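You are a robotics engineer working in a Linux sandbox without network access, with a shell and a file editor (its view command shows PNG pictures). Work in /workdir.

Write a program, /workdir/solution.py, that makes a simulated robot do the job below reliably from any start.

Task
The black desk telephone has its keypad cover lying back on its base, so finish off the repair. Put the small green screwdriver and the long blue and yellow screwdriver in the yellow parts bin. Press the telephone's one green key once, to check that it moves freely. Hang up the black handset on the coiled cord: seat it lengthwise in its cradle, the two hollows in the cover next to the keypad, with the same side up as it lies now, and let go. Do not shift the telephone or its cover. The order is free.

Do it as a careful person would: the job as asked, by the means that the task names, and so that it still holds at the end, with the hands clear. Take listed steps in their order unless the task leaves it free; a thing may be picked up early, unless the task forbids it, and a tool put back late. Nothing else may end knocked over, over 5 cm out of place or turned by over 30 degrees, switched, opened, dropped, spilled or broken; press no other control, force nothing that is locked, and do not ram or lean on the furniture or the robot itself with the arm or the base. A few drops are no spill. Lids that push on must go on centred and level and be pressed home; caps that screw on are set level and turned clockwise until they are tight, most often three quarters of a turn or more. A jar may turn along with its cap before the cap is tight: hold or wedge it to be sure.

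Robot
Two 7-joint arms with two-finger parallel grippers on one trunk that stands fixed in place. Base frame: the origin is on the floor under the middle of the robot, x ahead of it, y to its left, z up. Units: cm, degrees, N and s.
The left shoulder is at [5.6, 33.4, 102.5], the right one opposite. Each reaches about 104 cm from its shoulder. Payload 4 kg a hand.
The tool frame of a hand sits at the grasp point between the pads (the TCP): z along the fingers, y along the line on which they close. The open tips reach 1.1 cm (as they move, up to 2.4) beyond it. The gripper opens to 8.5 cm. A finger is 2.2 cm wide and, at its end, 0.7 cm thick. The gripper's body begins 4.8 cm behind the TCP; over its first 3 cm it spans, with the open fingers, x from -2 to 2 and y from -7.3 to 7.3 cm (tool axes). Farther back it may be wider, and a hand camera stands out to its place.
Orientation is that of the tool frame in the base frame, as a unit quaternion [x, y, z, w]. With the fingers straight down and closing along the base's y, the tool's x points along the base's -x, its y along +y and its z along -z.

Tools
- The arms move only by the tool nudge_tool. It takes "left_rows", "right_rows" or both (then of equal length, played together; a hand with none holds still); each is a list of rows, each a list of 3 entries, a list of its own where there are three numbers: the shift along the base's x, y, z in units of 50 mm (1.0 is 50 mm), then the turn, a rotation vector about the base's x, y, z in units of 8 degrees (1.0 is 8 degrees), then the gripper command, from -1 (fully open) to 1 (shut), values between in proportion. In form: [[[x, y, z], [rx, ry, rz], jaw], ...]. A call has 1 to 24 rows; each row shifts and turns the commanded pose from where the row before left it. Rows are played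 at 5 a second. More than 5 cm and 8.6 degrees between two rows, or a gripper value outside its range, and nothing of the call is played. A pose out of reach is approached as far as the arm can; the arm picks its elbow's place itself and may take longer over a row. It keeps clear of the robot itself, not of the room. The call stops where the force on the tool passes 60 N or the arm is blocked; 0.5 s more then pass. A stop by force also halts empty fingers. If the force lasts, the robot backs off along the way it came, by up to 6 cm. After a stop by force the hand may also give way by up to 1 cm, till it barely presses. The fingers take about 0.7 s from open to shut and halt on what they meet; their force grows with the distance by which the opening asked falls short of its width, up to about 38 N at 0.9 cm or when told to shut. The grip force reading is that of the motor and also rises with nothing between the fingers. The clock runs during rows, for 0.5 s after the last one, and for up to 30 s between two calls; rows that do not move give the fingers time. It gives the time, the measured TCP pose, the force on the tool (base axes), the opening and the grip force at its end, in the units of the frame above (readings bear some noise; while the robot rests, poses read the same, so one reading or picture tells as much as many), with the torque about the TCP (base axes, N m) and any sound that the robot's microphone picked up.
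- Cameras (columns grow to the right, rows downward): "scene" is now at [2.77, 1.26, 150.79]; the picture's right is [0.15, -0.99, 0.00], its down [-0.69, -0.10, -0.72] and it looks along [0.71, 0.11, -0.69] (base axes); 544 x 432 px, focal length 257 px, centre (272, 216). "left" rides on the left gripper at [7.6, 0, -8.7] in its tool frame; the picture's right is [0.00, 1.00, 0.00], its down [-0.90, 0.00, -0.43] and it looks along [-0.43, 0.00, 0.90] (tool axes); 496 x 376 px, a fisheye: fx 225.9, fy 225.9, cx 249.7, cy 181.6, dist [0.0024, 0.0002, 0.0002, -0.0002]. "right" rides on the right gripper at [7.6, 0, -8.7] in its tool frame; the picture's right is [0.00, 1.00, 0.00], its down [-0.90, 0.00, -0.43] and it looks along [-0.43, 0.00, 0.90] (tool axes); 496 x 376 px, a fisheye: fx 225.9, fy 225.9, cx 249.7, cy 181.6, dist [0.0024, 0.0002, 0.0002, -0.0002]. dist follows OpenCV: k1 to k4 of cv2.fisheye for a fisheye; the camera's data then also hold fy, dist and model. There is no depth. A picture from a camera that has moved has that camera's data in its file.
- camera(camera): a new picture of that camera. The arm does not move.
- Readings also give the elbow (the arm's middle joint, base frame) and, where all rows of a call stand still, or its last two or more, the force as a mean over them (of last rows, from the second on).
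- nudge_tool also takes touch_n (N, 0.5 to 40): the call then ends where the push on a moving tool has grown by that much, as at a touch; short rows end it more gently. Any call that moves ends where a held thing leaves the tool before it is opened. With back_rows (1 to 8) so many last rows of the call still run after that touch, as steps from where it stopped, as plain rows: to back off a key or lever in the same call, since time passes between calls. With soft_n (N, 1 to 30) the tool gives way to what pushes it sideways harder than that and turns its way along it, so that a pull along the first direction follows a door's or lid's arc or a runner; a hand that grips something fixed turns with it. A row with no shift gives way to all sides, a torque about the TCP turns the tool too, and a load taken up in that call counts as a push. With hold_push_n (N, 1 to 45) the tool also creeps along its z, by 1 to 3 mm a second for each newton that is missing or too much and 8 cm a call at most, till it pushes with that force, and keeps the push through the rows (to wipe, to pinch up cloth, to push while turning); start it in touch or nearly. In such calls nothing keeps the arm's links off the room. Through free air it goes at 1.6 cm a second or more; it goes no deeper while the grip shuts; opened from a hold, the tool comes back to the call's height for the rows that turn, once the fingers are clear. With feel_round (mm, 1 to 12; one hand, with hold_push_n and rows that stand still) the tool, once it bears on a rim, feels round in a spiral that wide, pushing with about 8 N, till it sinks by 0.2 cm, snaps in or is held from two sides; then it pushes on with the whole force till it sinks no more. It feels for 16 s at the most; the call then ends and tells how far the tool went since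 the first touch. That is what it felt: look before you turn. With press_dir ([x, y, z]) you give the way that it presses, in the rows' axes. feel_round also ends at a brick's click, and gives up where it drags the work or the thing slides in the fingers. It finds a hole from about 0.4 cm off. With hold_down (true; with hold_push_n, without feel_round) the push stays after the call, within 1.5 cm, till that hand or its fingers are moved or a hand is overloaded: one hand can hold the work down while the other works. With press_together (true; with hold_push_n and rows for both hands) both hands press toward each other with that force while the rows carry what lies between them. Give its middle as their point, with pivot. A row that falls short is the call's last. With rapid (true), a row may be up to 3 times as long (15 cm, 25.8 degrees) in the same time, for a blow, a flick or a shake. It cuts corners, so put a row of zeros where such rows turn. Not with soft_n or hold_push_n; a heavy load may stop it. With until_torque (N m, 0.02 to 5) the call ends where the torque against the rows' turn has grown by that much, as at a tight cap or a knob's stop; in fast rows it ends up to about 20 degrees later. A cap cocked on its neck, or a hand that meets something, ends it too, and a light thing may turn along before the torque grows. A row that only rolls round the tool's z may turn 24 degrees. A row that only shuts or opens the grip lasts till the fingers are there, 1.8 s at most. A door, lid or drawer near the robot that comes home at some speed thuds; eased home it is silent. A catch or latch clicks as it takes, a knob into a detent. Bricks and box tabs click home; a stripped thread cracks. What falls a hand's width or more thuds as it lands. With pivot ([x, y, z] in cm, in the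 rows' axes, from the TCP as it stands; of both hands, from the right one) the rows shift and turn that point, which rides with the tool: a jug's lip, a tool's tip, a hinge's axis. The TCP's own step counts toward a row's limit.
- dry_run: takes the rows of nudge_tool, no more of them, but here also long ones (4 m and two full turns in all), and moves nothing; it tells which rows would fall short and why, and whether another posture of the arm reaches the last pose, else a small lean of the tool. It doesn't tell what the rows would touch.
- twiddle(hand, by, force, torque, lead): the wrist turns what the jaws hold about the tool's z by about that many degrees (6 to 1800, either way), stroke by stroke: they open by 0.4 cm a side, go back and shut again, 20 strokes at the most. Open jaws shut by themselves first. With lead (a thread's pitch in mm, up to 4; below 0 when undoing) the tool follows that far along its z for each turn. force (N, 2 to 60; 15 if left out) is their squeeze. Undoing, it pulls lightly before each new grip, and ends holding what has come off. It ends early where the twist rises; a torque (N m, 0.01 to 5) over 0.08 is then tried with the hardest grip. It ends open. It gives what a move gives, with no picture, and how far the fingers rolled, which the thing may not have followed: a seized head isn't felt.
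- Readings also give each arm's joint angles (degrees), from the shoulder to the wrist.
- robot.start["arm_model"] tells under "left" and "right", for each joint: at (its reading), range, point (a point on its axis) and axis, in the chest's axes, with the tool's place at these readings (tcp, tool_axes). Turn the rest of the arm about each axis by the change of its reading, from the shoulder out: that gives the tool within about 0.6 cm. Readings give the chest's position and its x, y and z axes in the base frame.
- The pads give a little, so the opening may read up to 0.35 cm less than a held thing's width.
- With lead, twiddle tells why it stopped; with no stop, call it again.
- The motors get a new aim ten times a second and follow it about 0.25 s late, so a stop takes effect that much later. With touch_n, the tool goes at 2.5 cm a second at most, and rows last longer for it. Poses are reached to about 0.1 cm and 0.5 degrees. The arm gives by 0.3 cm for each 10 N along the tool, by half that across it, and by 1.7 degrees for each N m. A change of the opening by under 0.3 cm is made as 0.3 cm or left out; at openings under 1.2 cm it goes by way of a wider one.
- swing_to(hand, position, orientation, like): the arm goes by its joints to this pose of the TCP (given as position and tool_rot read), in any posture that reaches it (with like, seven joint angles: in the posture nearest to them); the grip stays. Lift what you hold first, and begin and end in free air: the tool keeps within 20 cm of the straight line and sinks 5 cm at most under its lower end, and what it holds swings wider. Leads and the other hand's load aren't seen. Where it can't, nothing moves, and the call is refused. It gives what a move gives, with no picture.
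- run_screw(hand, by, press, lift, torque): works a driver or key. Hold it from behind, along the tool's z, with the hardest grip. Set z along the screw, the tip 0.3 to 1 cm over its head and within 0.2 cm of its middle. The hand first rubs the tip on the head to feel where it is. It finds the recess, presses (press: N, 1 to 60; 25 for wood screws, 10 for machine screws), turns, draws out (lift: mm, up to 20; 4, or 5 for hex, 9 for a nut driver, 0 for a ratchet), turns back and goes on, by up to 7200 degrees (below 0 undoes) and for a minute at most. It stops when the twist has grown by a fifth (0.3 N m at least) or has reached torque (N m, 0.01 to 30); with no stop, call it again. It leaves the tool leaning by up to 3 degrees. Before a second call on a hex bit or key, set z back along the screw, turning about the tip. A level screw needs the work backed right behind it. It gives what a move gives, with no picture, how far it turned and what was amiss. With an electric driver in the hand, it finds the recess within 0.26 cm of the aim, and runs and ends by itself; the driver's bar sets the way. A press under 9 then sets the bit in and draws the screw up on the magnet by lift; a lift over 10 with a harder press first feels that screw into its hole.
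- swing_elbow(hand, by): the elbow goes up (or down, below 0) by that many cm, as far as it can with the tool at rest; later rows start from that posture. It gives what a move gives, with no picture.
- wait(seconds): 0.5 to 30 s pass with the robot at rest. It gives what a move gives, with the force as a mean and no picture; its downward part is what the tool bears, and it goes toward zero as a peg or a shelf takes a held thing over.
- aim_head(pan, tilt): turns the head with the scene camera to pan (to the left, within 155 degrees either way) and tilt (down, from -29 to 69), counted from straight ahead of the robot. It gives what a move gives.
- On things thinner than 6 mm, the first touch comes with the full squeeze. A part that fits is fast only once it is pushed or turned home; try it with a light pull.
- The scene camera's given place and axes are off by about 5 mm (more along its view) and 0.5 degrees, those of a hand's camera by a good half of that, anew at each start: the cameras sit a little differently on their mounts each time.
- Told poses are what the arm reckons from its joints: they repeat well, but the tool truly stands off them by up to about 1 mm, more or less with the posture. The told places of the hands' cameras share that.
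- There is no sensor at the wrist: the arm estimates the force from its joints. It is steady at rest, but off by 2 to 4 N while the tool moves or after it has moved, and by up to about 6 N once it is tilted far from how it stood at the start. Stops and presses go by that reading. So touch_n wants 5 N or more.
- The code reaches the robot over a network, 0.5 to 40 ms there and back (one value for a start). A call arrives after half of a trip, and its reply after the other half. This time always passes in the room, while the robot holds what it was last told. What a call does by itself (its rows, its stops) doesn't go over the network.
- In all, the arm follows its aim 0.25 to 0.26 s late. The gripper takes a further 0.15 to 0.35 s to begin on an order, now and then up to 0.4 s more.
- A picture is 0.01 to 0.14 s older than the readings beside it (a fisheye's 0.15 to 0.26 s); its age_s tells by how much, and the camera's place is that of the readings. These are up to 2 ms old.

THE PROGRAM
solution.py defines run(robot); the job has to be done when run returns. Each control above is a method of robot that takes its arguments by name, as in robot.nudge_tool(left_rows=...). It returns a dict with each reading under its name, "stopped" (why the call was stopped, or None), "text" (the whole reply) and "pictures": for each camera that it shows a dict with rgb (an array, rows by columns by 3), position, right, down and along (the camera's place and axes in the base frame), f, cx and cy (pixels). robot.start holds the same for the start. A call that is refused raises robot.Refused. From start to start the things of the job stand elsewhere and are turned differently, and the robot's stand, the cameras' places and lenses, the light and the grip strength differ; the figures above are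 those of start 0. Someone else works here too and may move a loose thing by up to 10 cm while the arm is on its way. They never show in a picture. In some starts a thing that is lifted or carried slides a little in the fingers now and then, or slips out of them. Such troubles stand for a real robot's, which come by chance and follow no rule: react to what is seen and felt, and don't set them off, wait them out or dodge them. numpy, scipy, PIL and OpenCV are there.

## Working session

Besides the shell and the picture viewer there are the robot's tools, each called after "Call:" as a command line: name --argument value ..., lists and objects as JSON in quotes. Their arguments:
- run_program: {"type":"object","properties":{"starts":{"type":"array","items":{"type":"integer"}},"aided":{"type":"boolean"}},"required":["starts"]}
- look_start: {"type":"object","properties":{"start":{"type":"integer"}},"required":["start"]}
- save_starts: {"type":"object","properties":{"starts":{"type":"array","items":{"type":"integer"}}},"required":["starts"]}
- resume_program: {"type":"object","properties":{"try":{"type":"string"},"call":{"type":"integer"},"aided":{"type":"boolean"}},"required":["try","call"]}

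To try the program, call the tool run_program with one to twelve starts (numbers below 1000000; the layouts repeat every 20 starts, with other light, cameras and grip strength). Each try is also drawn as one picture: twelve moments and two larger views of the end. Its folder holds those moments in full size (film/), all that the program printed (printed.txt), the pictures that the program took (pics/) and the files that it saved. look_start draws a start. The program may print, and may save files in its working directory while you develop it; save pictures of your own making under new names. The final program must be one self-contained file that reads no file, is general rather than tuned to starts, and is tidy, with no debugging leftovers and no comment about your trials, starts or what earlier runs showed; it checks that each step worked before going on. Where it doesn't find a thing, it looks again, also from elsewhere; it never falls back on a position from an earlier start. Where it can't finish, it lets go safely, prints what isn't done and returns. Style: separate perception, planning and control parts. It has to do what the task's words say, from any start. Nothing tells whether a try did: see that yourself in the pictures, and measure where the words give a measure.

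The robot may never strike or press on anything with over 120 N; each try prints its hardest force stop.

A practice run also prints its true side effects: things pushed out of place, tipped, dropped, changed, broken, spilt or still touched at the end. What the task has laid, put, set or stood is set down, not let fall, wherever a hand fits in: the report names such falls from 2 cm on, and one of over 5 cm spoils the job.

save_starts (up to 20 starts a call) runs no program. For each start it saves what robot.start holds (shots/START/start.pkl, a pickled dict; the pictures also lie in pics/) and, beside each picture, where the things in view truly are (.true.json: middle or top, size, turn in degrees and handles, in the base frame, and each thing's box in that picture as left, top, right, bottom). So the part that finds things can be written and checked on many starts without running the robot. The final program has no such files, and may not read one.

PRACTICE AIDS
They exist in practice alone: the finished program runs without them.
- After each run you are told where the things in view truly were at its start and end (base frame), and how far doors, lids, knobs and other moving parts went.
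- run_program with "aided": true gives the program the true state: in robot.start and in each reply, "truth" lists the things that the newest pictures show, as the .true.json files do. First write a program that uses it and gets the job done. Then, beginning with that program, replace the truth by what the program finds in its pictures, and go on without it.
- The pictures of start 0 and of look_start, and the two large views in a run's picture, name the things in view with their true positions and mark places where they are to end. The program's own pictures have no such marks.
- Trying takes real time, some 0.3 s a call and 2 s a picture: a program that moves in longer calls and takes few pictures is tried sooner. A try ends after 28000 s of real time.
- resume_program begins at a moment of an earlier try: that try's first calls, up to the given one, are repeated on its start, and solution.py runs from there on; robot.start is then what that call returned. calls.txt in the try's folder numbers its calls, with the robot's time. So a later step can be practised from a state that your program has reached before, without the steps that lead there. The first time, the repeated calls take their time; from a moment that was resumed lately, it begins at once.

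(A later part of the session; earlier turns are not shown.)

```bash
cd /workdir && sed -n 520,1000p solution.py
```

```text
        values = least_squares(errors, values, diff_step=1e-3, max_nfev=15, xtol=1e-3).x
    return posed(values)


def agreement(view, solid, pose, least_shown=0.3):
    """How well a solid fills a patch of its colour and no more, from 0 to 1; 0 if too little of it shows."""
    stride = 1 if view.fisheye is None else 2
    pixels = view.pixels[::stride, ::stride].reshape(-1, 2)
    column, row = pixels[close_by(view, solid, pose, pixels, 2.5)].T
    gaps, pixel = solid.gaps(pose, view.eye, view.rays(np.c_[column, row])), view.pixel_size(solid, pose)
    shown, coloured = ~view.blocked[row, column], silhouette(view, solid, pose)[row, column]
    inside, around = gaps < -0.5 * pixel, shown & (gaps > 0.1 + pixel) & (gaps < 0.6 + 2 * pixel)
    in_frame = view.sample(np.ones(view.blocked.shape), mapped(pose, solid.body[:, :3])).mean()
    if (inside & shown).sum() < 12 or in_frame * shown[inside].mean() < least_shown:
        return 0.0
    return max(coloured[inside & shown].mean() - coloured[around].sum() / max(around.sum(), 1), 0.0)


def ground_around(view, shape, pose):
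    """The share of a thing's surroundings that has the colour of the table or the bin."""
    beside = shape.width / 2 + np.array((0.8, 1.4, 2.0))
    points = mapped(pose, np.stack(combinations(shape.body[::4, 0], np.r_[beside, -beside], -shape.rest_height), -1))
    return view.sample(view.mask("white") | view.mask("yellow"), points).sum() / (view.shown(points).sum() + 1)


def end_evidence(view, shape, pose):
    """How much speaks for a thing lying this way round: a screwdriver's cap, the handset's cord."""
    if shape is HANDSET:
        level = view.rgb.mean(-1)
        thin_lines = (1 - level / (ndimage.grey_closing(level, 5) + 0.01)) * ~silhouette(view, shape, pose)
        radius, angle = np.meshgrid(np.arange(1.2, 3.1, 0.2), np.radians(np.arange(110, 251, 4)))
        arcs = mapped(pose, np.stack([radius * np.cos(angle) - 9.3, radius * np.sin(angle), 0 * radius - 2.0], -1))
        return min(4 * np.median(view.sample(thin_lines * ~view.blocked, arcs).max(0)), 1.0)
    x, y = np.meshgrid(shape.cap_edge - np.arange(0.3, 1.2, 0.2), np.linspace(-0.3, 0.3, 5))
    cap = mapped(pose, np.stack([x, y, 0 * x + 0.7 * shape.body[0, 3]], -1))
    return view.sample(view.mask(shape.trim), cap).mean(0).max()


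def unevenness(view, shape, pose):
    """How much the edge of a thing's colour strays from its outline."""
    gaps = shape.gaps(pose, view.eye, edge_rays(view, shape, pose, 2.0)[2])
    gaps = np.r_[gaps[np.abs(gaps) < 0.5], 0.0]
    return np.abs(gaps - np.median(gaps)).mean()


def refit_lying(view, shape, pose):
    """A lying thing's pose, fitted from a guess, and how well it agrees with the picture."""
    floor = origin(pose)[2] - shape.rest_height
    pose = fit_outline(view, shape, pose, ON_TABLE if view.shows(shape, pose, 0.75) else UNTURNED)
    pose = shape.lying(*origin(pose)[:2], heading(pose), floor)
    return pose, agreement(view, shape, pose)


def likely_places(view, shape):
    """Rough poses, either way round, at which a picture shows something of a thing's colour and size."""
    cell = shape.width / 9
    grid = plane_grid(shape.middle, np.ptp(shape.body[:, 0]) / 2 + shape.width / 2 + 1.0, cell)
    grid = grid[np.abs(grid[:, 0, 1]) < shape.width / 2 + 1.0]
    template = np.float32((norm(grid[..., None, :2] - shape.body[:, :2], axis=-1) < shape.body[:, 3]).any(-1))
    centre = shape.lying(*view.area[:2], 0.0)
    image = view.mask("dark") if shape is HANDSET else silhouette(view, shape, centre)
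    places = matches(view, image, template, cell, origin(centre)[2], view.area, range(0, 180, 10), 3)
    places = [(shape.lying(x, y, yaw) @ inv(shape.middle), likeness) for x, y, yaw, likeness in places]
    return [(pose, likeness) for pose, likeness in places if likeness > 0.5 and view.shows(shape, pose, 0.75)]


def right_way_round(view, shape, pose, earlier, certainty):
    """A pose with its ends the likelier way round, its agreement, and the certainty of that choice.

    For a thing that has not moved, the certainty adds up from picture to picture.
    """
    about_turn = shape.middle @ turn("z", 180.0) @ inv(shape.middle)
    ways = [refit_lying(view, shape, guess) for guess in (pose, pose @ about_turn)]
    along, _, above = mapped(inv(pose), [view.eye])[0]
    outline_weight = 30.0 * (view.shows(shape, pose) and abs(along) < 0.45 * above)
    this, other = (end_evidence(view, shape, way) - outline_weight * unevenness(view, shape, way) for way, _ in ways)
    lead = np.clip(this - other, -1.0, 1.0)
    if earlier is not None:
        unmoved = norm(middle_of(shape, pose) - middle_of(shape, earlier)) < 2.0
        lead += (certainty if unmoved else 0.3) * (pose[:3, 0] @ earlier[:3, 0])
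    return *ways[int(lead < 0)], min(abs(lead), 3.0)


def on_shaft(view, shape, pose):
    """A screwdriver's pose, turned about its handle till the shaft lies on a thin line; None if there is no line."""
    level, radius = np.uint8(200 * view.rgb.mean(-1).clip(0, 1.25)), shape.shaft[0, 3]
    background = cv2.medianBlur(level, 2 * int(3 * radius / view.pixel_size(shape, pose)) + 3)
    poses = pose @ shape.middle @ turn("z", np.arange(-12.0, 12.1, 0.5)) @ inv(shape.middle)
    strip = mapped(poses, np.stack(combinations(shape.shaft[:, 0], np.linspace(-radius, radius, 5), 0.0), -1))
    contrast = view.sample(cv2.absdiff(level, background) * ~view.blocked, strip).reshape(len(poses), -1, 5)
    scores = np.sqrt(contrast.mean(-1)).mean(-1) ** 2
    return poses[scores.argmax()] if scores.max() > max(2 * np.median(scores), 6.0) else None


def detect_lying(view, shape, earlier, earlier_certainty):
    """A lying thing's pose, or None, and the certainty of its ends; near the earlier pose, a part of it will do."""
    found = []
    for guess, likeness in likely_places(view, shape) + [(earlier, 0.85)] * (earlier is not None):
        pose, fit = refit_lying(view, shape, guess)
        if fit + likeness < 1.1 or (fit < 0.95 and ground_around(view, shape, pose) < 0.35):
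            continue
        pose, fit, certainty = right_way_round(view, shape, pose, earlier, earlier_certainty)
        aligned = on_shaft(view, shape, pose) if isinstance(shape, Screwdriver) else None
        ends = 0.35 * end_evidence(view, shape, pose) + 0.15 * (aligned is not None)
        expected = earlier is not None and norm(middle_of(shape, pose) - middle_of(shape, earlier)) < 12.0
        if fit + likeness + ends > 1.55 if expected else fit + likeness > 1.5 and view.shows(shape, pose):
            found.append((fit + 0.2 * likeness, pose if aligned is None else aligned, certainty))
    return max(found, key=lambda entry: entry[0], default=(0.0, None, earlier_certainty))[1:]


def fit_held(view, shape, pose, grip):
    """The pose of a thing that may have slid or pivoted about its grip, and how well that agrees with the picture.

    One camera tells a pivoting only roughly, so it has to explain the picture much better.
    """
    moves = [(slide, 0.0, pitch) for slide in (0.0, 2.5, -2.5) for pitch in (0, 15, -15, 30, -30, 50, -50)]
    coloured, found = view.rays(view.pixels[silhouette(view, shape, pose)][::5]), []
    for slide, rise, pitch in moves + [(0.0, -0.7, 0), (0.0, 0.7, 0)]:
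        guess = pose @ shift(grip, 0.0, rise) @ turn("y", pitch) @ shift(slide - grip)
        fitted = fit_outline(view, shape, guess, IN_FINGERS)
        fit = agreement(view, shape, fitted) - 0.02 * abs(slide) - 0.07 * abs(rise) - 0.03 * np.sqrt(abs(pitch))
        if fit > 0.8 and not found:
            return fitted, fit
        found.append((fitted, fit, (shape.gaps(fitted, view.eye, coloured) < 0).sum()))
    enough = 0.7 * max(covered * (fit > 0.4) for _, fit, covered in found)
    return max(((fitted, fit) for fitted, fit, covered in found if covered >= enough), key=lambda pair: pair[1])


def detect_bin(view, earlier=None):
    """The pose of the bin, or None; its front is the end with the label and the gap above it."""
    if earlier is not None:
        pose = fit_outline(view, BIN, earlier, ON_TABLE)
        unmoved = within(pose, earlier, 0.7, 3.0)
        if agreement(view, BIN, pose, 0.6 if unmoved else 0.3) > 0.8:
            return pose
        if unmoved and agreement(view, BIN, pose, 0.1) > 0.6:
            return earlier
    yellow = view.mask("yellow")
    labels, count = ndimage.label(morphed(yellow, cv2.MORPH_OPEN, 2))
    found = []
    for label in 1 + np.argsort(-np.bincount(labels.ravel(), minlength=count + 1)[1:])[:3]:
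        ray = view.rays(view.pixels[labels == label].mean(0))
        x, y, _ = view.eye + ray * (TABLE + BIN.HEIGHT / 2 - view.eye[2]) / min(ray[2], -0.05)
        seen_area = (labels == label).sum() * view.pixel_size(BIN, shift(x, y, TABLE)) ** 2
        if seen_area > 100 and np.hypot(x - view.area[0], y - view.area[1]) < view.area[2]:
            poses = [fit_outline(view, BIN, shift(x, y, TABLE) @ turn("z", yaw), ON_TABLE, 4.0)
                     for yaw in range(0, 180, 30)]
            # A part of the bin looks much the same lengthwise and crosswise, so a turn needs most of it in view.
            turned = [earlier is None or abs(pose[:3, 0] @ earlier[:3, 0]) < 0.8 for pose in poses]
            found += [(agreement(view, BIN, pose, 0.7 if new else 0.3), pose) for pose, new in zip(poses, turned)]
    score, pose = max(found, key=lambda pair: pair[0], default=(0.0, None))
    if score < 0.7:
        return None
    ways = (pose, pose @ turn("z", 180.0))
    if earlier is not None:
        return min(ways, key=lambda way: apart(way, earlier)[1])
    front = np.stack(combinations(np.arange(-5, 5.1, 0.5), -11.6, np.arange(2, 11.6, 0.5)), -1)
    return max(ways, key=lambda way: view.sample(~yellow & ~view.blocked, mapped(way, front)).mean())


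def showing_in_bin(view, shape, bin_pose):
    """Where a screwdriver's handle shows over the bin's floor, or None."""
    cell = 0.2
    grid = plane_grid(shift(z=BIN.FLOOR + shape.rest_height), BIN.INNER_Y, cell)
    points = mapped(bin_pose, grid[np.abs(grid[..., 0]) < BIN.INNER_X])
    points = points[view.sample(view.mask(shape.colour), points) > 0.5]
    return points.mean(0) if len(points) * cell ** 2 > shape.width else None


# ---- the telephone: by its keys ----


def keypad_template(cell):
    """The brightness of the telephone's cover, seen from above."""
    x, y, _ = np.moveaxis(plane_grid(np.eye(4), round(8.4 / cell) * cell, cell / 3), -1, 0)
    picture = np.full(x.shape, 0.2, np.float32)
    patches = [(3.1, 1.85, 9.2, 3.3, 0.7), (3.1, 6.0, 9.2, 5.0, 0.4), (3.1, 5.6, 7.4, 3.0, 0.85),
               (-5.1, -3.0, 1.6, 1.0, 0.9)] + [(*key, 0.85) for key in PHONE.KEYS]
    for middle_x, middle_y, width, length, level in patches:
        picture[(np.abs(x - middle_x) < width / 2) & (np.abs(y - middle_y) < length / 2)] = level
    return cv2.blur(picture, (3, 3))[::3, ::3].copy()


def detect_phone(view):
    """The rough pose of the telephone, or None; from close by, its keys must show one by one."""
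    level = np.where(view.blocked, 0.3, np.minimum(view.rgb.max(-1), 1.0))
    height = TABLE + origin(PHONE.KEYPAD)[2]
    x, y, yaw, _ = matches(view, level, keypad_template(0.4), 0.4, height, view.area, range(0, 360, 8), 1)[0]
    yaws = yaw + np.arange(-8, 9)
    x, y, yaw, score = matches(view, level, keypad_template(0.2), 0.2, height, (x, y, 11.0), yaws, 1)[0]
    pose = shift(x, y, TABLE) @ turn("z", yaw)
    return pose if score > 0.5 and (view.fisheye is None or key_pixels(view, pose)) else None


def key_pixels(view, phone):
    """The pixel of each key's middle, by its number, for the keys that show whole; empty if they are few."""
    cell = 0.04
    grid = plane_grid(phone @ PHONE.KEYPAD, 5.6, cell)
    level, hidden = view.sample(view.rgb.max(-1), grid), ~view.shown(grid)
    low, high = np.percentile(level, (15, 92))
    bright = morphed(level > low + 0.42 * (high - low), cv2.MORPH_CLOSE, 2)
    labels, count = ndimage.label(morphed(ndimage.binary_fill_holes(bright), cv2.MORPH_OPEN, 2))
    found = {}
    for label in range(1, count + 1):
        key = convex_patches(labels == label)
        middle = grid[key].mean(0)
        offsets = norm(PHONE.KEYS[:, :2] - mapped(inv(phone @ PHONE.KEY_PLANE), [middle])[0, :2], axis=1)
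        number = np.argmin(offsets)
        share = key.sum() * cell ** 2 / PHONE.KEYS[number, 2:].prod()
        if offsets[number] < 0.6 and 0.7 < share < 1.3 and not hidden[morphed(key, cv2.MORPH_DILATE, 3)].any():
            found[number] = view.project(middle)
    return found if len(found) >= 8 else {}


def fit_keypad(sightings, phone):
    """The telephone's pose, and how each hand's camera sits off its told place, from (side, view, key pixels)."""
    sides = sorted({side for side, *_ in sightings})
    keys = mapped(PHONE.KEY_PLANE, PHONE.KEYS[:, :3] * (1, 1, 0))

    def unpack(values):
        mount_errors = {side: twist(row * (0.2, 0.2, 0.35, 0.3, 0.3, 0.3))
                        for side, row in zip(sides, values[3:].reshape(-1, 6))}
        return phone @ shift(*values[:2]) @ turn("z", 5 * values[2]), mount_errors

    def errors(values):
        pose, mount_errors = unpack(values)
        offsets = [view.project(mapped(pose, keys[list(seen)]), view.told @ mount_errors[side]) - list(seen.values())
                   for side, view, seen in sightings]
        return np.r_[np.concatenate(offsets).ravel() / 0.7, values]

    return unpack(least_squares(errors, np.zeros(3 + 6 * len(sides)), loss="soft_l1").x)


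def shows_hung_up(view, phone):
    """Whether the handset's mouth end stands out over the telephone's front, as it does from the cradle."""
    end = np.stack(combinations(np.arange(-8.8, -7.5, 0.2), np.arange(-1.2, 1.3, 0.2), -0.3), -1)
    return view.sample(view.mask("dark"), mapped(phone @ PHONE.CRADLE, end)).mean() > 0.8


# ---- everything together ----


class Clutter:
    """Whatever else stands on the table, as the cells of space that no picture has shown to be empty.

    A cell is empty if the bare table shows behind it, or if two pictures disagree on its colour.
    Things smaller than a cell, such as loose screws, are kept as specks that show in many pictures.
    """
    CELL, HEIGHT, RANGE, SHADE = 0.4, 5.5, 42.0, 4.0

    def __init__(self):
        self.levels = TABLE + np.arange(self.CELL / 2, self.HEIGHT + 2.0, self.CELL)
        self.grid = np.stack([plane_grid(shift(*WORK_AREA[:2], z), WORK_AREA[2], self.CELL) for z in self.levels])
        self.darkest, self.brightest = np.ones(self.grid.shape, np.float32), np.zeros(self.grid.shape, np.float32)
        self.open = np.zeros(self.grid.shape[:3], bool)
        self.gaps, self.rooms = np.full(self.open.shape, self.HEIGHT), np.zeros(self.open.shape[1:])
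        self.looks, self.specks = np.zeros((2, *self.rooms.shape))

    def index(self, points):
        """The level, row and column of each point."""
        return np.moveaxis((points - self.grid[0, 0, 0]) / self.CELL, -1, 0)[::-1]

    def carve(self, view):
        _, rows, columns = self.index(view.eye + [[-self.RANGE], [self.RANGE]]).astype(int).clip(0)
        window, white = np.s_[:, slice(*rows), slice(*columns)], view.mask("white")
        table = morphed(white, cv2.MORPH_OPEN, 2)
        seen = view.sample(np.dstack([np.sqrt(view.rgb.clip(0, 1)), ~view.blocked, table]), self.grid[window])
        colours, shown = seen[..., :3], seen[..., 3:4] > 0.99
        np.minimum(self.darkest[window], colours, out=self.darkest[window], where=shown)
        np.maximum(self.brightest[window], colours, out=self.brightest[window], where=shown)
        self.open[window] |= seen[..., 4] > 0.99
        ground = morphed(white, cv2.MORPH_CLOSE, 4)
        for count, mask in ((self.looks, ground), (self.specks, morphed(ground & ~white, cv2.MORPH_DILATE, 2))):
            count[window[1:]] += view.sample(mask, self.grid[window][0])

    def under(self, pieces, margin=CELL):
        """The columns of cells that convex pieces stand in, and those within a margin."""
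        mask = np.zeros(self.rooms.shape, np.uint8)
        for corners in pieces:
            cv2.fillConvexPoly(mask, cv2.convexHull(np.int32(np.rint(self.index(corners)[:0:-1].T))), 1)
        return morphed(mask, cv2.MORPH_DILATE, round(margin / self.CELL))

    def settle(self, fixed_pieces, loose_pieces):
        """Works out the distances anew, leaving out the known things; the room that a loose one takes is empty."""
        for corners in loose_pieces:
            self.open[self.levels < corners[:, 2].max() + self.CELL] |= self.under([corners])
        self.specks[self.under(loose_pieces, 1.2)] = 0
        spread = (self.brightest - self.darkest).max(-1)
        taken = (spread >= 0) & (spread < 0.3) & ~self.open & ~self.under(fixed_pieces)
        taken[self.levels > TABLE + self.HEIGHT] = False
        flat = np.ones((1, 3, 3))
        standing = ndimage.binary_opening(np.logical_or.accumulate(taken[::-1])[::-1], flat)
        # What nowhere reaches out of a fixed thing's shade is merely its shadow.
        standing = ndimage.binary_propagation(standing & ~self.under(fixed_pieces, self.SHADE), flat, standing)
        self.gaps = ndimage.distance_transform_edt(~standing, self.CELL)
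        self.rooms = ndimage.distance_transform_edt(self.open[0] & (self.specks < 0.3 * (self.looks + 2)), self.CELL)

    def gap(self, points):
        """How far each point is from the clutter."""
        return ndimage.map_coordinates(self.gaps, self.index(points), order=1, mode="nearest")

    def room(self, points):
        """How far the table is bare around each point."""
        return ndimage.map_coordinates(self.rooms, self.index(points)[1:], order=0, mode="nearest")


class Scene:
    """What is known of the bench: the poses of the things on it and the clutter between them."""

    def __init__(self):
        self.poses, self.certainties, self.sightings, self.footprints = {}, {}, [], []
        self.clutter = Clutter()

    def pieces(self, *solids):
        return [piece for solid in solids if solid in self.poses for piece in pieces_of(solid, self.poses[solid])]

    def over_table(self, points):
        """Which points lie between places where things were seen, and so surely within the table's edges."""
        return Delaunay(np.vstack(self.footprints)[:, :2]).find_simplex(points[..., :2]) >= 0

    def over(self, solid, point):
        return solid in self.poses and solid.encloses(mapped(inv(self.poses[solid]), [point])[0])

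    def in_bin(self, shape):
        return shape in self.poses and self.over(BIN, middle_of(shape, self.poses[shape]))

    def on_phone(self, shape):
        return shape is HANDSET and shape in self.poses and self.over(PHONE, origin(self.poses[shape]))

    def lay(self, shape, pose):
        """Notes that a thing lies below a pose: on the table, on the bin's floor or on the telephone."""
        floor = TABLE + BIN.FLOOR * self.over(BIN, middle_of(shape, pose))
        self.poses[shape] = shape.lying(*origin(pose)[:2], heading(pose), floor)
        if self.on_phone(shape):
            local = inv(self.poses[PHONE]) @ pose
            self.poses[shape] = self.poses[PHONE] @ PHONE.COVER @ shape.lying(*origin(local)[:2], heading(local), 0.0)

    def locate(self, view, solid):
        """Looks for a thing in a picture and keeps its pose; returns whether it is accounted for.

        A handset let go over the telephone, black on black, counts as lying there unless it shows elsewhere.
        """
        if isinstance(solid, Shape):
            view = view.without(self.pieces(PHONE)) if solid is HANDSET else view
            earlier, certainty = self.poses.get(solid), self.certainties.get(solid)
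            pose, self.certainties[solid] = detect_lying(view, solid, earlier, certainty)
            if pose is not None:
                self.lay(solid, pose)
        elif (pose := detect_bin(view, self.poses.get(BIN)) if solid is BIN else detect_phone(view)) is not None:
            self.poses[solid] = pose
        if pose is not None:
            self.footprints += self.pieces(solid)
        return pose is not None or self.on_phone(solid)

    def take_in(self, view, *left_out):
        """Updates the clutter and the things in a picture, unless they are known to be elsewhere."""
        for solid in (BIN, HANDSET, BLUE, GREEN):
            in_view = solid is BIN or solid not in self.poses or view.shows(solid, self.poses[solid])
            if in_view and solid not in left_out:
                self.locate(view, solid)
        self.map_clutter(view)

    def map_clutter(self, *views):
        for view in views:
            self.clutter.carve(view.without(self.pieces(PHONE, BIN)))
        self.clutter.settle(self.pieces(PHONE, BIN), self.pieces(BLUE, GREEN, HANDSET))

    def measure_keypad(self, side, view):
        """Refines the telephone's pose by a hand's picture; returns the cameras' mount errors, or None."""
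        phone = self.poses[PHONE]
        pixels = key_pixels(view, phone) if self.sightings else {}
        if not pixels:
            phone = detect_phone(view)
            if phone is None:
                return None
            pixels = key_pixels(view, phone)
            if apart(phone, self.poses[PHONE])[0] > 1.5:
                self.sightings.clear()
        self.sightings.append((side, view, pixels))
        self.poses[PHONE], mount_errors = fit_keypad(self.sightings, phone)
        return mount_errors

    def look_into_bin(self, view):
        """Returns the screwdrivers that show in the bin, and notes them there."""
        inside = {shape: showing_in_bin(view, shape, self.poses[BIN]) for shape in (BLUE, GREEN)}
        for shape, handle in inside.items():
            if handle is not None and not self.in_bin(shape):
                self.lay(shape, shift(*handle) @ turn("z", heading(self.poses[BIN]) + 90.0) @ inv(shape.middle))
        return {shape for shape, handle in inside.items() if handle is not None}


# ======================================================================================
# Planning: pure geometry, from the poses of things to poses of the hands
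# ======================================================================================

APPROACH = 8.0  # from this height a hand goes straight down onto the table
OVER_RIM = BIN.HEIGHT + 1.3  # and from this one into the bin
SWING_LEVEL = TABLE + 19.0  # empty hands travel above this
CORD_LEVEL = TABLE + 26.0  # a handset above this holds its cord off the table
RELEASE_GAP, NARROW_GAP = 1.6, 0.8  # by how much the fingers open to let go, in the open and in a tight place
DEEPEST_BITE = 1.5
SHARES = np.linspace(0.0, 1.0, 5)  # of a way along the table, at which it is checked


def penalty(margin, wanted, least=0.0):
    """0 for an ample margin, rising to 1 at the least one and infinite below that."""
    return np.where(margin < least, np.inf, np.clip((wanted - margin) / (wanted - least), 0, None) ** 2)


def lowest(poses, points):
    return (poses[..., 2, :3] @ points.T).min(-1) + poses[..., 2, 3]


class Reach:
    """An arm's postures with the elbow at its highest."""
    UPPER_ARM, FOREARM, HAND, LONGEST = 42.08, 31.43, 30.95, 72.8

    def __init__(self, side, shoulder):
        self.side, self.shoulder = side, np.asarray(shoulder, float)

    def solve(self, tool):
        """The joint angles as for a right arm, and the distance from shoulder to wrist."""
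        wrist = origin(tool) - self.HAND * tool[..., :3, 2] - self.shoulder
        distance = norm(wrist, axis=-1)
        azimuth = np.degrees(np.arctan2(wrist[..., 1], wrist[..., 0]))
        bend = np.arccos(np.clip((distance ** 2 - self.UPPER_ARM ** 2 - self.FOREARM ** 2)
                                 / (2 * self.UPPER_ARM * self.FOREARM), -1, 1))
        lift = np.arccos(wrist[..., 2] / distance) - np.arctan2(
            self.FOREARM * np.sin(bend), self.UPPER_ARM + self.FOREARM * np.cos(bend))
        rest = turn("y", -np.degrees(lift + bend)) @ turn("z", -azimuth) @ tool @ turn("z", 180.0)
        wrist_angles = (-np.arctan2(rest[..., 1, 2], rest[..., 0, 2]), np.arccos(np.clip(rest[..., 2, 2], -1, 1)),
                        -np.arctan2(rest[..., 2, 1], -rest[..., 2, 0]))
        return np.degrees(np.stack([np.radians(azimuth), lift, 0 * lift, bend, *wrist_angles], -1)), distance

    def joints(self, tool):
        sign = 1 if self.side == "right" else -1
        return self.solve(tool)[0] * (sign, 1, sign, 1, sign, 1, sign)

    def strain(self, tool):
        """How near the poses are to the arm's limits; infinite beyond them."""
        joints, distance = self.solve(tool)
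        inward = joints[..., 0] * (1 if self.side == "right" else -1)
        return (penalty(self.LONGEST - distance, 2.0) + penalty(distance - 35.0, 5.0) + penalty(58.0 - inward, 8.0)
                + penalty(113.0 - joints[..., 5], 6.0) + penalty(joints[..., 5] - 20.0, 15.0)
                + penalty(100.0 - np.abs(joints[..., 4]), 20.0) + penalty(166.0 - np.abs(joints[..., 6]), 15.0))

    def strain_from_above(self, tool, height=APPROACH):
        return np.maximum(self.strain(tool), self.strain(shift(z=height) @ tool))

    def outward(self, point):
        return np.degrees(np.arctan2(point[1] - self.shoulder[1], point[0] - self.shoulder[0]))

    def raised(self, tool, level=SWING_LEVEL, points=hand_points(WIDE_OPEN)):
        """The pose above a tool pose at which the points clear a level, leaning as the reach calls for."""
        leans = np.arange(-20.0, 41.0, 2.0)
        frame = shift(*origin(tool)) @ turn("z", self.outward(origin(tool)))
        options = frame @ turn("y", -leans) @ inv(frame) @ tool
        options = shift(z=np.maximum(level - lowest(options, points), 0)) @ options
        excess = np.maximum(self.solve(options)[1] - self.LONGEST, 0)
        return options[np.argmin(np.minimum(self.strain(options), 8.0) + excess + np.abs(leans) / 20)]

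    def tilt_and_spin(self, tool):
        """An orientation as a tilt from the vertical and a spin that counts the wrist's winding."""
        across = np.cross((0, 0, -1), tool[:3, 2])
        tilt = across / max(norm(across), 1e-9) * np.arccos(np.clip(-tool[2, 2], -1, 1))
        spin = heading(Rotation.from_rotvec(-tilt).as_matrix() @ tool[:3, :3])
        wound = self.solve(tool)[0][[0, 4, 6]].sum()
        return np.r_[np.degrees(tilt), wound + wrapped(spin - wound)]

    def path(self, start, goal, step):
        """Poses on a straight line, eased at both ends and turning the way the wrist can go."""
        a, b = (np.r_[origin(pose), self.tilt_and_spin(pose)] for pose in (start, goal))
        if apart(start, goal)[1] < 20:
            b[6] = a[6] + wrapped(b[6] - a[6])
        strides = max(norm(b[:3] - a[:3]) / step, (norm(b[3:6] - a[3:6]) + abs(b[6] - a[6])) / 7.0)
        shares = np.linspace(0, 1, int(1.3 * strides) + 2)
        shares -= 0.3 * np.sin(2 * np.pi * shares) / (2 * np.pi)
        return np.array([twist(v[:6]) @ tool_pose((0, 0, 0), v[6]) for v in a + np.outer(shares, b - a)])


class Obstacles:
```

```bash
cd /workdir && sed -n 1000,1480p solution.py
```

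```text
class Obstacles:
    """What stands on the table: the known things as boxes, and the clutter; of the bin, it may be the inside."""

    def __init__(self, scene, *left_out, inside_bin=False, clutter_weight=1.0):
        self.firm, self.light = [], []
        for solid, pose in scene.poses.items():
            for low, high in () if solid in left_out else BIN.walls if solid is BIN and inside_bin else solid.boxes:
                box = (inv(pose @ shift(*np.add(low, high) / 2)), np.subtract(high, low) / 2)
                (self.light if isinstance(solid, Screwdriver) else self.firm).append(box)
        self.clutter, self.clutter_weight = scene.clutter, clutter_weight

    def gap(self, points, boxes=None):
        """The least distance to the boxes, for each set of points."""
        least = np.full(points.shape[:-2], np.inf)
        for frame, size in self.firm + self.light if boxes is None else boxes:
            beyond = np.abs(mapped(frame, points)) - size
            distance = norm(np.maximum(beyond, 0), axis=-1) + np.minimum(beyond.max(-1), 0)
            least = np.minimum(least, distance.min(-1))
        return least

    def let_slide(self, shape, ways):
        """Whether a thing gets along each way, a row of poses, without being pressed against a firm thing."""
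        balls = np.vstack(shape.parts)
        room = (self.gap(mapped(ways, balls[:, :3])[..., None, :], self.firm) - balls[:, 3]).min(-1)
        return room.min(-1) >= np.minimum(room[..., 0] - 0.1, 0.4)

    def cost(self, points):
        """Infinite where the points touch a firm thing; a screwdriver or the clutter may be brushed at a price.

        That price grows with the height, for a tall thing is easily tipped.
        """
        price = self.clutter_weight * np.interp(points[..., 2] - TABLE, (1.5, 3.0), (0.15, 1.5))
        return (2 * penalty(self.gap(points, self.firm), 1.0, 0.1)
                + 4 * penalty(self.gap(points, self.light), 1.0, -1.5)
                + (price * penalty(self.clutter.gap(points), 1.2)).sum(-1))


# ---- looking and pressing ----


def plan_view(reaches, parked, target, obstacles, distance=30.0, swivel=0.0):
    """A hand and a pose, above the swing level, from which its camera looks steeply down at a point."""
    best = (np.inf, None, None)
    around, lean, roll = combinations(np.arange(-90, 91, 15), np.arange(10, 71, 5), np.arange(-30, 31, 10))
    for reach in reaches:
        cameras = tool_pose(target, reach.outward(target) + around, lean, roll) @ CAMERA_MOUNT
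        cameras[:, :3, 3] = target - distance * cameras[:, :3, 2]
        tools = cameras @ inv(CAMERA_MOUNT)
        tools[:, 2, 3] += np.maximum(SWING_LEVEL - lowest(tools, hand_points(WIDE_OPEN)), 0)
        sight_lines = np.linspace(target + (0, 0, 1), origin(tools @ CAMERA_MOUNT), 12, axis=1)
        slant = np.degrees(np.arccos(np.clip(-cameras[:, 2, 2], -1, 1)))
        cost = (reach.strain(tools) + (slant / 25) ** 2 + np.abs(around - swivel) / 45 + np.abs(roll) / 100
                + np.clip(3.0 - obstacles.gap(sight_lines), 0, 6) + 0.6 * (reach.side in parked))
        if cost.min() < best[0]:
            best = (cost.min(), reach.side, tools[np.argmin(cost)])
    return best[1:]


def plan_search(scene, solid):
    """Spots to look at for a thing: where it was last seen, then from there outward over the bench."""
    fixed = [origin(scene.poses[thing])[:2] for thing in (PHONE, BIN) if thing in scene.poses]
    middle = np.mean(fixed, 0) if fixed else np.array(WORK_AREA[:2])
    spots = [middle + offset for offset in itertools.product((0, 17, -17), repeat=2)]
    if solid in scene.poses:
        last = middle_of(solid, scene.poses[solid])[:2]
        spots = [last] + sorted(spots, key=lambda spot: norm(spot - last))
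    return [np.r_[spot, TABLE] for spot in spots]


def plan_press(phone, reaches, obstacles):
    """A hand and its pose, in the green key's frame, with one corner of the shut fingertips on that key."""
    yaw, lean, roll = combinations(np.arange(0, 360, 15), (20, -20), (20, -20))
    tools = tool_pose((0, 0, 0), yaw, lean, roll)
    tips = np.stack(combinations(np.linspace(-1.1, 1.1, 15), np.linspace(-0.75, 0.75, 11), finger_reach(0)), -1)
    tips = mapped(tools, tips)
    corner = tips[np.arange(len(tools)), tips[..., 2].argmin(1)]
    tools, tips = shift(*-corner.T) @ tools, tips - corner[:, None]

    # The rest of the fingertips must stay above the cover and well above the other keys.
    keys = PHONE.KEYS - (*PHONE.KEYS[0, :2], 0, 0)
    beyond = (np.abs(tips[..., None, :2] - keys[:, :2]) - keys[:, 2:] / 2).max(-1)
    over_cover = np.where(beyond[..., 0] > 0, tips[..., 2], np.inf).min(1)
    over_keys = np.where(beyond[..., 1:].min(-1) < 0.3, tips[..., 2], np.inf).min(1)
    cost = penalty(over_cover, 0.35, 0.1) + 2 * penalty(over_keys, 2.5 * PHONE.KEY_TRAVEL, PHONE.KEY_TRAVEL)

    placed = phone @ PHONE.GREEN_KEY @ tools
    cost += obstacles.cost(mapped(placed, hand_points(0.0)))
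    costs = np.array([cost + reach.strain_from_above(placed) + reach.solve(placed)[1] / 100 for reach in reaches])
    hand, best = np.unravel_index(np.argmin(costs), costs.shape)
    return (reaches[hand].side, tools[best]) if np.isfinite(costs.min()) else (None, None)


# ---- taking ----


def lowered(tools, opening, floor, most):
    """The poses moved along the fingers till the hand meets the floor at this opening, but no further than most."""
    room = (lowest(tools, hand_points(opening)) - floor) / -tools[..., 2, 2]
    return tools @ shift(z=np.minimum(room, most))


def entering(tools, width, opening, floor):
    """The poses at which fingers at this opening come as far down as they can of what they will when shut."""
    return lowered(tools, opening, floor, finger_reach(width) - finger_reach(opening))


def higher_pad(tools, opening):
    """How far down the higher of the two pads comes."""
    corners = mapped(tools, mirrored(finger_outline(opening)[:1]))[..., 2]
    return np.maximum(corners[..., :2].min(-1), corners[..., 2:].min(-1))


@dataclass
class Grasp:
    """A way to take a thing; hold is the thing's pose in the tool's frame once the fingers are shut on width."""
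    side: str
    tool: np.ndarray
    opening: float
    width: float
    floor: float
    hold: np.ndarray
    style: tuple
    cost: float

    @property
    def on_shaft(self):
        return self.width < 1.0

    def entering(self, opening):
        return entering(self.tool, self.width, opening, self.floor)


# Pairs of how far the hand stands off the thing's middle, and the gap at the nearer pad.
PLAIN_FIT = [(0.0, 0.7)]
WIDE_FITS = [(0.0, 1.3), (0.0, 0.8)]
TIGHT_FITS = PLAIN_FIT + [(0.0, 0.4)] + [(off * sign, 0.45) for off in (0.6, 1.2, 1.8, 2.4, 3.0) for sign in (1, -1)]


def plan_grasps(shape, pose, reaches, obstacles, fits, rolls=(0, 4, -4, 8, -8, 14, -14), rise=APPROACH):
    """The best grasp of each style (hand, place on the thing, camera's side, lean)."""
    best, floor = {}, origin(pose)[2] - shape.rest_height
    flip, lean, roll = combinations((0, 180), np.arange(-42, 43, 6), rolls)
    along = turn("z", heading(pose))
    tilted = along @ turn("x", roll) @ turn("z", flip) @ tool_pose((0, 0, 0), 0, lean)
    for (grip, width), (off, slack) in itertools.product(shape.grips.items(), fits):
        opening = width + 2 * (abs(off) + slack)
        *_, pushed = way = shift(*np.outer(off * along[:3, 1], SHARES)) @ pose
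        if opening > WIDE_OPEN or (off and not obstacles.let_slide(shape, way)):
            continue
        spot = origin(pushed @ shift(grip))
        tips_on_spot = shift(*spot) @ tilted @ shift(z=-finger_reach(width))
        tools = lowered(tips_on_spot, width + 0.6, floor, DEEPEST_BITE)
        entries = entering(tools, width, opening, floor)
        bite = (inv(tips_on_spot) @ tools)[:, 2, 3] + 0.6 * np.abs(np.tan(np.radians(lean)))
        cost = (3 * penalty(bite, 1.2, 0.1) + penalty(spot[2] - higher_pad(entries, opening), 0.2, -0.4)
                + 0.27 * abs(grip - next(iter(shape.grips))) / shape.width + 5 * penalty(width, 1.5)
                + 0.4 * (lean / 30) ** 2 + 0.1 * (roll / 10) ** 2 + 0.4 * abs(off) + (fits[0][1] - slack))
        strains = [reach.strain_from_above(tools, rise) for reach in reaches]
        usable = np.isfinite(cost + np.min(strains, 0))
        closing = np.linspace(opening, width, 1 + int(opening - width))
        cost[usable] += np.max([obstacles.cost(mapped(entering(tools[usable], width, gap, floor), hand_points(gap)))
                                for gap in closing], 0)
        for reach, strain in zip(reaches, strains):
            for k in np.flatnonzero(np.isfinite(cost + strain)):
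                style = (reach.side, grip, int(flip[k]), int(lean[k]))
                if style not in best or cost[k] + strain[k] < best[style].cost:
                    best[style] = Grasp(reach.side, tools[k], opening, width, floor, inv(tools[k]) @ pushed,
                                        style, cost[k] + strain[k])
    return list(best.values())


def plan_taking(scene, shape, reaches):
    """The grasps for a thing where it lies now."""
    pose = scene.poses[shape]
    if scene.in_bin(shape):
        walls = Obstacles(scene, shape, inside_bin=True)
        return plan_grasps(shape, pose, reaches, walls, TIGHT_FITS[:6], np.arange(-24, 25, 2), OVER_RIM)
    if shape is HANDSET:
        # The fingertips stay above the small things around the handset.
        obstacles = Obstacles(scene, shape, PHONE if scene.on_phone(shape) else None, clutter_weight=0.0)
        return plan_grasps(shape, pose, reaches, obstacles, WIDE_FITS, (0,))
    return plan_grasps(shape, pose, reaches, Obstacles(scene, shape), TIGHT_FITS)


def cramped(scene, shape, poses, obstacles):
    """The cost of a screwdriver lying in each pose: for being close to other things, or to the table's edge."""
    rods, radii = mapped(poses, shape.rod[:, :3]), shape.rod[:, 3]
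    room = np.minimum(scene.clutter.gap(rods + (0, 0, 1.5)), obstacles.gap(rods[..., None, :])) - radii
    return 2 * penalty(room, 1.0 + 1.5 * radii, -1.5).sum(1) + 4 * (~scene.over_table(rods)).mean(1)


def cost_of_taking(shape, pose, reaches, obstacles):
    lying = shape.lying(*origin(pose)[:2], heading(pose))
    return min((grasp.cost for grasp in plan_grasps(shape, lying, reaches, obstacles, PLAIN_FIT)), default=np.inf)


def cheapest_of_each(groups, cost):
    """For each group, the index of its member with the least cost, if that is finite."""
    return [np.argmin(np.where(groups == group, cost, np.inf)) for group in np.unique(groups[np.isfinite(cost)])]


def plan_drag(scene, shape, grasp, reach):
    """Where to draw a screwdriver that lies under something or is only held by its shaft; None if it can be lifted."""
    obstacles, radii, taken = Obstacles(scene, shape), shape.rod[:, 3], grasp.tool @ grasp.hold
    overhung = scene.clutter.gap(mapped(taken, shape.rod[:, :3]) + (0, 0, 2.5)) < np.minimum(radii + 0.2, 1.0)
    if scene.in_bin(shape) or not (overhung.any() or grasp.on_shaft):
        return None
    x, y, yaw = combinations(np.arange(-12.0, 12.1, 2.0), np.arange(-5.0, 5.1, 0.5), np.arange(-24, 25, 4))
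    frame = shift(*origin(grasp.tool)) @ turn("z", heading(taken))
    ways = (frame @ shift(np.outer(x, SHARES), np.outer(y, SHARES), 0.3) @ turn("z", np.outer(yaw, SHARES))
            @ inv(frame) @ grasp.tool)
    tools, things = ways[:, -1], ways[:, -1] @ grasp.hold
    off_things = obstacles.gap(mapped(things, shape.rod[:, :3])[..., None, :]) - radii
    cost = (cramped(scene, shape, things, obstacles) + penalty(off_things.min(1), 1.0, 0.2)
            + reach.strain_from_above(tools) + 0.1 * np.hypot(x, y) + 0.01 * np.abs(yaw))
    cost[~obstacles.let_slide(shape, ways @ grasp.hold)] = np.inf
    usable = np.isfinite(cost)
    cost[usable] += obstacles.cost(mapped(ways[usable, 2::2], hand_points(grasp.width + NARROW_GAP))).max(1)
    best = min(cheapest_of_each(x, cost), default=None,
               key=lambda k: cost[k] + 2 * min(cost_of_taking(shape, things[k], [reach], obstacles), 8.0))
    return grasp.tool if best is None else tools[best]


@dataclass
class Push:
    """A stroke of the shut fingertips from a pose, which shifts a screwdriver as much as the hand."""
    cost: float = np.inf
    side: str = None
    start: np.ndarray = None
    stroke: np.ndarray = None


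def plan_push(scene, shape, reaches):
    """The best push, on either end of its handle, that gets a screwdriver to where fingers fit around it."""
    pose, hand = scene.poses[shape], hand_points(0.0)
    obstacles, telephone = Obstacles(scene, shape), Obstacles(scene, BIN, HANDSET, BLUE, GREEN)
    length, veer = combinations(np.outer((1, -1), np.arange(5.0, 18.0, 3.0)), np.arange(-6, 7, 2))
    along = turn("z", heading(pose) + veer)[:, None]
    ways = along @ shift(np.linspace(0.0, length, 11).T) @ inv(along)
    cost = cramped(scene, shape, ways[:, -1] @ pose, obstacles) + 0.2 * np.abs(length) + 0.4 * np.abs(veer)
    cost[~obstacles.let_slide(shape, ways @ pose)] = np.inf

    # The fingertips' lower edge starts behind the cap, or over the shaft in front of the handle.
    (rear, *_), (front, *_) = shape.boxes[0]
    behind, in_front = mapped(pose, [(rear - 1.5, 0.0, -0.4), (front + 1.5, 0.0, shape.shaft[0, 3] + 0.1)])
    yaw, lean, roll, aside = combinations((90, -90), np.arange(-36, 37, 6), np.arange(-24, 25, 8), (-0.9, 0.0, 0.9))
    tips = tool_pose((0, 0, 0), heading(pose) + yaw, lean, roll) @ shift(aside, 0.0, -finger_reach(0.0))
    best = Push()
    for k in cheapest_of_each(length, cost):
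        starts = shift(*(behind if length[k] > 0 else in_front)) @ tips
        lift = np.maximum(TABLE + 0.1 - lowest(starts, hand), 0.75 * np.abs(np.sin(np.radians(roll))))
        tools = ways[k][:, None] @ shift(z=lift) @ starts
        points = mapped(tools, hand)
        # The telephone slides too easily for a touch to be felt, so the stroke keeps well off it.
        passing = obstacles.cost(points) + 2 * penalty(telephone.gap(points), 1.0, 0.5)
        totals = (cost[k] + 2 * cost_of_taking(shape, ways[k, -1] @ pose, reaches, obstacles) + 4 * lift
                  + passing.max(0) + np.abs(aside) + 0.4 * (lean / 30) ** 2)
        for reach in reaches:
            strained = totals + reach.strain_from_above(tools).max(0)
            if strained.min() < best.cost:
                best = Push(strained.min(), reach.side, tools[0, np.argmin(strained)], ways[k, -1])
    return best


def choose_grasp(grasps, onward_cost):
    """The grasp that is cheapest together with what follows it, and that total."""
    best, least = None, np.inf
    for grasp in sorted(grasps, key=lambda grasp: grasp.cost):
        if grasp.cost < least and (total := grasp.cost + onward_cost(grasp)) < least:
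            best, least = grasp, total
    return best, least


# ---- carrying and laying down ----


def way_up(scene, shape, pose):
    """The shift that lifts a lying thing clear; in the bin, it has to pass the ledge of the back wall."""
    if not scene.over(BIN, middle_of(shape, pose)):
        return shift(z=APPROACH)
    bin_pose, balls = scene.poses[BIN], np.vstack(shape.parts)
    overhang = (mapped(inv(bin_pose) @ pose, balls[:, :3])[:, 1] + balls[:, 3]).max() - BIN.LEDGE_Y
    return shift(*(-max(overhang + 0.7, 0.0) * bin_pose[:3, 1])) @ shift(z=OVER_RIM)


def plan_carry(reach, start, goal, points, obstacles):
    """The lowest way from start to goal on which the points of hand and load pass over everything."""
    for level in TABLE + np.arange(Clutter.HEIGHT + 1.0, OVER_RIM + 3.0, 0.5):
        ends = [pose if lowest(pose, points) > level else reach.raised(pose, level, points) for pose in (start, goal)]
        poses = reach.path(*ends, 2.5)
        poses[:, 2, 3] += np.maximum(level - lowest(poses, points), 0)
        if obstacles.gap(mapped(poses, points)).min() > 1.0:
            break
    return poses


def laid_down(shape, grasp, yaw, roll, floor):
    """Poses of a held screwdriver and of the tool, as low over a floor as the opening hand allows, and costs."""
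    upright = grasp.hold @ turn("x", np.degrees(np.arctan2(grasp.hold[2, 1], -grasp.hold[2, 2])))
    things = shape.lying(0, 0, yaw, floor) @ turn("x", roll)
    tools = things @ inv(upright)
    hand = np.vstack([hand_points(grasp.width), hand_points(grasp.width + RELEASE_GAP)])
    drop = np.maximum(floor + 0.15 - lowest(tools, hand), 0.1)
    return shift(z=drop) @ things, shift(z=drop) @ tools, penalty(1.3 - drop, 1.1) + 0.2 * (roll / 20) ** 2


@dataclass
class Placement:
    """Where the tool lets go of a thing, where that then lies, and from where the tool comes down."""
    cost: float = np.inf
    tool: np.ndarray = None
    thing: np.ndarray = None
    above: np.ndarray = None


def plan_into_bin(scene, shape, grasp, reach, near=None):
    """The best placement in the bin, clear of its walls and, as far as may be, of the other screwdriver."""
    bin_pose, other = scene.poses[BIN], GREEN if shape is BLUE else BLUE
    yaw, roll = combinations(np.arange(0, 360, 4), np.arange(-30, 31, 5))
    things, tools, cost = laid_down(shape, grasp, yaw, roll, BIN.FLOOR)
    rod, hand = shape.rod, hand_points(grasp.width + RELEASE_GAP)
    radius = np.r_[rod[:, 3], np.zeros(len(hand))]
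    x, y, z = np.moveaxis(np.concatenate([mapped(things, rod[:, :3]), mapped(tools, hand)], 1), -1, 0)

    # The range of shifts in the bin's frame that keep the screwdriver and the hand off the walls.
    inside, wall = z < OVER_RIM, BIN.INNER_X + 0.02 * z - radius
    left, right = np.where(inside, -wall - x, -np.inf).max(1), np.where(inside, wall - x, np.inf).min(1)
    behind_front = inside & ((z < BIN.FRONT_HEIGHT + 1.0) | (np.abs(x + (left + right)[:, None] / 2) > 4.0))
    front = np.where(behind_front, radius - BIN.INNER_Y - y, -np.inf).max(1)
    back = np.where(inside, np.where(radius > 0, BIN.INNER_Y - radius, BIN.LEDGE_Y) - y, np.inf).min(1)
    spare_x, spare_y = np.minimum((right - left) / 2, 1.2), np.minimum((back - front) / 2, 1.2)
    cost = cost + 3 * penalty(spare_x, 1.0, 0.2) + 3 * penalty(spare_y, 0.9, 0.2)

    k, share_x, share_y = combinations(np.flatnonzero(np.isfinite(cost)), (0, 0.5, 1), (0, 0.5, 1))
    if not len(k):
        return Placement()
    spots = shift((left + spare_x)[k] + share_x * (right - left - 2 * spare_x)[k],
                  (front + spare_y)[k] + share_y * (back - front - 2 * spare_y)[k])
    things, tools = bin_pose @ spots @ things[k], bin_pose @ spots @ tools[k]
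    cost = cost[k] + reach.strain_from_above(tools, OVER_RIM)
    if scene.in_bin(other):
        fingertips = mirrored(finger_outline(grasp.width + RELEASE_GAP)[1:2])
        low = np.concatenate([mapped(things, rod[:, :3]), mapped(tools, fingertips)], 1)
        centres, radii = mapped(scene.poses[other], other.rod[:, :3]), other.rod[:, 3]
        gaps = norm(low[:, :, None, :2] - centres[:, :2], axis=-1).min(1) - radii
        cost += (3 * (0.3 + radii) * penalty(gaps, 1.8, -1.5)).max(1)
    elif shape is GREEN:
        # The long screwdriver will need the middle of the bin.
        off_middle = norm((mapped(things, rod[:, :3]) - origin(bin_pose))[..., :2], axis=-1) - rod[:, 3]
        cost += 1.5 * penalty(off_middle.min(1), 4.5, -1.0)
    if near is not None:
        cost += 0.03 * norm(origin(tools) - origin(near), axis=1) + 0.6 * rotation_of(inv(near) @ tools).magnitude()
    best = np.argmin(cost)
    return Placement(cost[best], tools[best], things[best], way_up(scene, shape, things[best]) @ tools[best])


def plan_onto_table(scene, shape, grasp, reach, onward_cost):
    """The best placement on the bare table near the bin, counting what it costs to go on from there."""
    obstacles, anchor = Obstacles(scene), origin(scene.poses[BIN]) * (1, 1, 0)
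    yaw, roll = combinations(np.arange(0, 360, 15), (0, 10, -10, 20, -20))
    things, tools, cost = laid_down(shape, grasp, yaw, roll, TABLE)
    spots = plane_grid(shift(*anchor[:2]), 36.0, 1.5).reshape(-1, 3)
    spots = spots[(scene.clutter.room(spots) > 1.0) & scene.over_table(spots)]
    spot, k = combinations(np.arange(len(spots)), np.flatnonzero(np.isfinite(cost)))
    things, tools = shift(*spots[spot].T) @ things[k], shift(*spots[spot].T) @ tools[k]
    handles, shafts = mapped(things, shape.body[::4, :3]), mapped(things, shape.shaft[::4, :3])
    cost = (cost[k] + reach.strain_from_above(tools) + 0.02 * norm(spots[spot] - anchor, axis=1)
            + penalty((scene.clutter.room(handles) * scene.over_table(handles)).min(1), 4.0, 2.0)
            + 3 * penalty(scene.clutter.room(shafts).min(1), 2.5, 0.2))
    best = Placement()
    for way in np.unique(yaw):
        options = np.flatnonzero((yaw[k] == way) & np.isfinite(cost))
        if not len(options):
            continue
        points = np.concatenate([mapped(things[options], shape.edges),
                                 mapped(tools[options], hand_points(grasp.width + RELEASE_GAP))], 1)
        totals = cost[options] + obstacles.cost(points) + 2 * penalty(obstacles.gap(points), 3.0, 1.0)
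        option, total = options[np.argmin(totals)], totals.min()
        lying = shape.lying(*origin(things[option])[:2], way)
        if total < best.cost and (total := total + onward_cost(lying)) < best.cost:
            best = Placement(total, tools[option], lying, shift(z=APPROACH) @ tools[option])
    return best


def plan_onto_cradle(grasp, reach, phone, obstacles):
    """The handset's placement; its cord's end has to swing round on the side away from the keys."""
    thing = phone @ PHONE.CRADLE
    tool = thing @ inv(grasp.hold)
    spin = reach.tilt_and_spin(tool)[3] - reach.tilt_and_spin(grasp.tool)[3]
    proper_spin = heading(PHONE.CRADLE) - heading(inv(phone) @ grasp.tool @ grasp.hold)
    hand = mapped(tool, hand_points(grasp.width + RELEASE_GAP))
    cost = reach.strain_from_above(tool) + obstacles.cost(hand) + 10.0 * (abs(spin - proper_spin) > 180.0)
    return Placement(cost, tool, thing, shift(z=APPROACH) @ tool)


def beside(phone, pose, distance):
    """A pose shifted off the telephone, to the side of its cord."""
    return shift(*(-distance * phone[:3, 0])) @ pose


def plan_turn_round(reach, start, seated, phone, points):
    """Between which poses the handset is turned the cradle's way, so that its cord does not sweep the table."""
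    spot, spin = origin(beside(phone, seated, 15.0)), wrapped(heading(seated) - heading(start))
    poses = shift(*spot) @ turn("z", np.array((0.0, spin))) @ shift(*-origin(start)) @ start
    return [reach.raised(pose, CORD_LEVEL, points) for pose in poses] if abs(spin) > 45.0 else []


# ======================================================================================
# Control: the moves of the arms
# ======================================================================================

TOUCH = 10.0


class Setback(Exception):
    """A step did not work out."""


class Arm:
    """One arm; aim is the pose that it was last told, from which its next rows count."""

    def __init__(self, robot, side, readings):
        self.robot, self.side, self.readings = robot, side, readings
        joints = readings["arm_model"][side]["point"]
        shoulder = np.array([*joints[0][:2], joints[1][2]]) @ readings["chest axes"] + readings["chest position"]
        self.reach = Reach(side, shoulder)
        self.home = tool_pose(shoulder + (20.0, -7.0 * np.sign(shoulder[1]), 15.5), 0.0)
        self.aim, self.jaw = self.pose, -1.0
        self.mount_error, self.calibrated = np.eye(4), False
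        self.clicks = 0

    def read(self, name):
        return np.array(self.readings[f"{self.side}_{name}"])

    @property
    def pose(self):
        return rigid(self.read("position"), Rotation.from_quat(self.read("tool_rot")))

    @property
    def width(self):
        return float(self.read("grip_width"))

    @property
    def parked(self):
        return within(self.pose, self.home, 2.0, 2.0)

    def call(self, control, **arguments):
        """Runs a control and keeps its readings; returns why it was stopped, if it was."""
        try:
            self.readings.update(getattr(self.robot, control)(**arguments))
        except self.robot.Refused as refusal:
            raise Setback(f"the {self.side} arm refused a move: {refusal}") from refusal
        self.clicks += self.readings["text"].count("click")
        return self.readings["stopped"]

    def look(self):
        self.call("wait", seconds=0.5)
        view = View(self.robot.camera(camera=self.side)["pictures"][self.side], self.mount_error)
        return view.without([mapped(self.pose, piece) for piece in hand_pieces(self.width)])

    def play(self, rows, **options):
        return self.call("nudge_tool", **{f"{self.side}_rows": rows}, **options)

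    def follow(self, poses, **options):
        """Plays the rows from the aim through these poses; returns whether they all ran."""
        rows = [[list((origin(b) - origin(a)) / 5.0), list(rotation_of(b @ inv(a)).as_rotvec(degrees=True) / 8.0),
                 self.jaw] for a, b in zip([self.aim, *poses], poses)]
        ran = not any(self.play(rows[first:first + 24], **options) for first in range(0, len(rows), 24))
        self.aim = poses[-1] if ran else self.pose
        if "left the tool" in (self.readings["stopped"] or ""):
            raise Setback("it slipped out of the fingers")
        return ran

    def reaches(self, poses, **options):
        """Follows the poses; returns whether the tool arrived at the last."""
        if not self.follow(poses, **options):
            return False
        if not within(self.pose, self.aim, 0.5, 2.5):
            self.call("wait", seconds=1.0)
        arrived = within(self.pose, self.aim, 0.8, 3.0)
        if not arrived:
```

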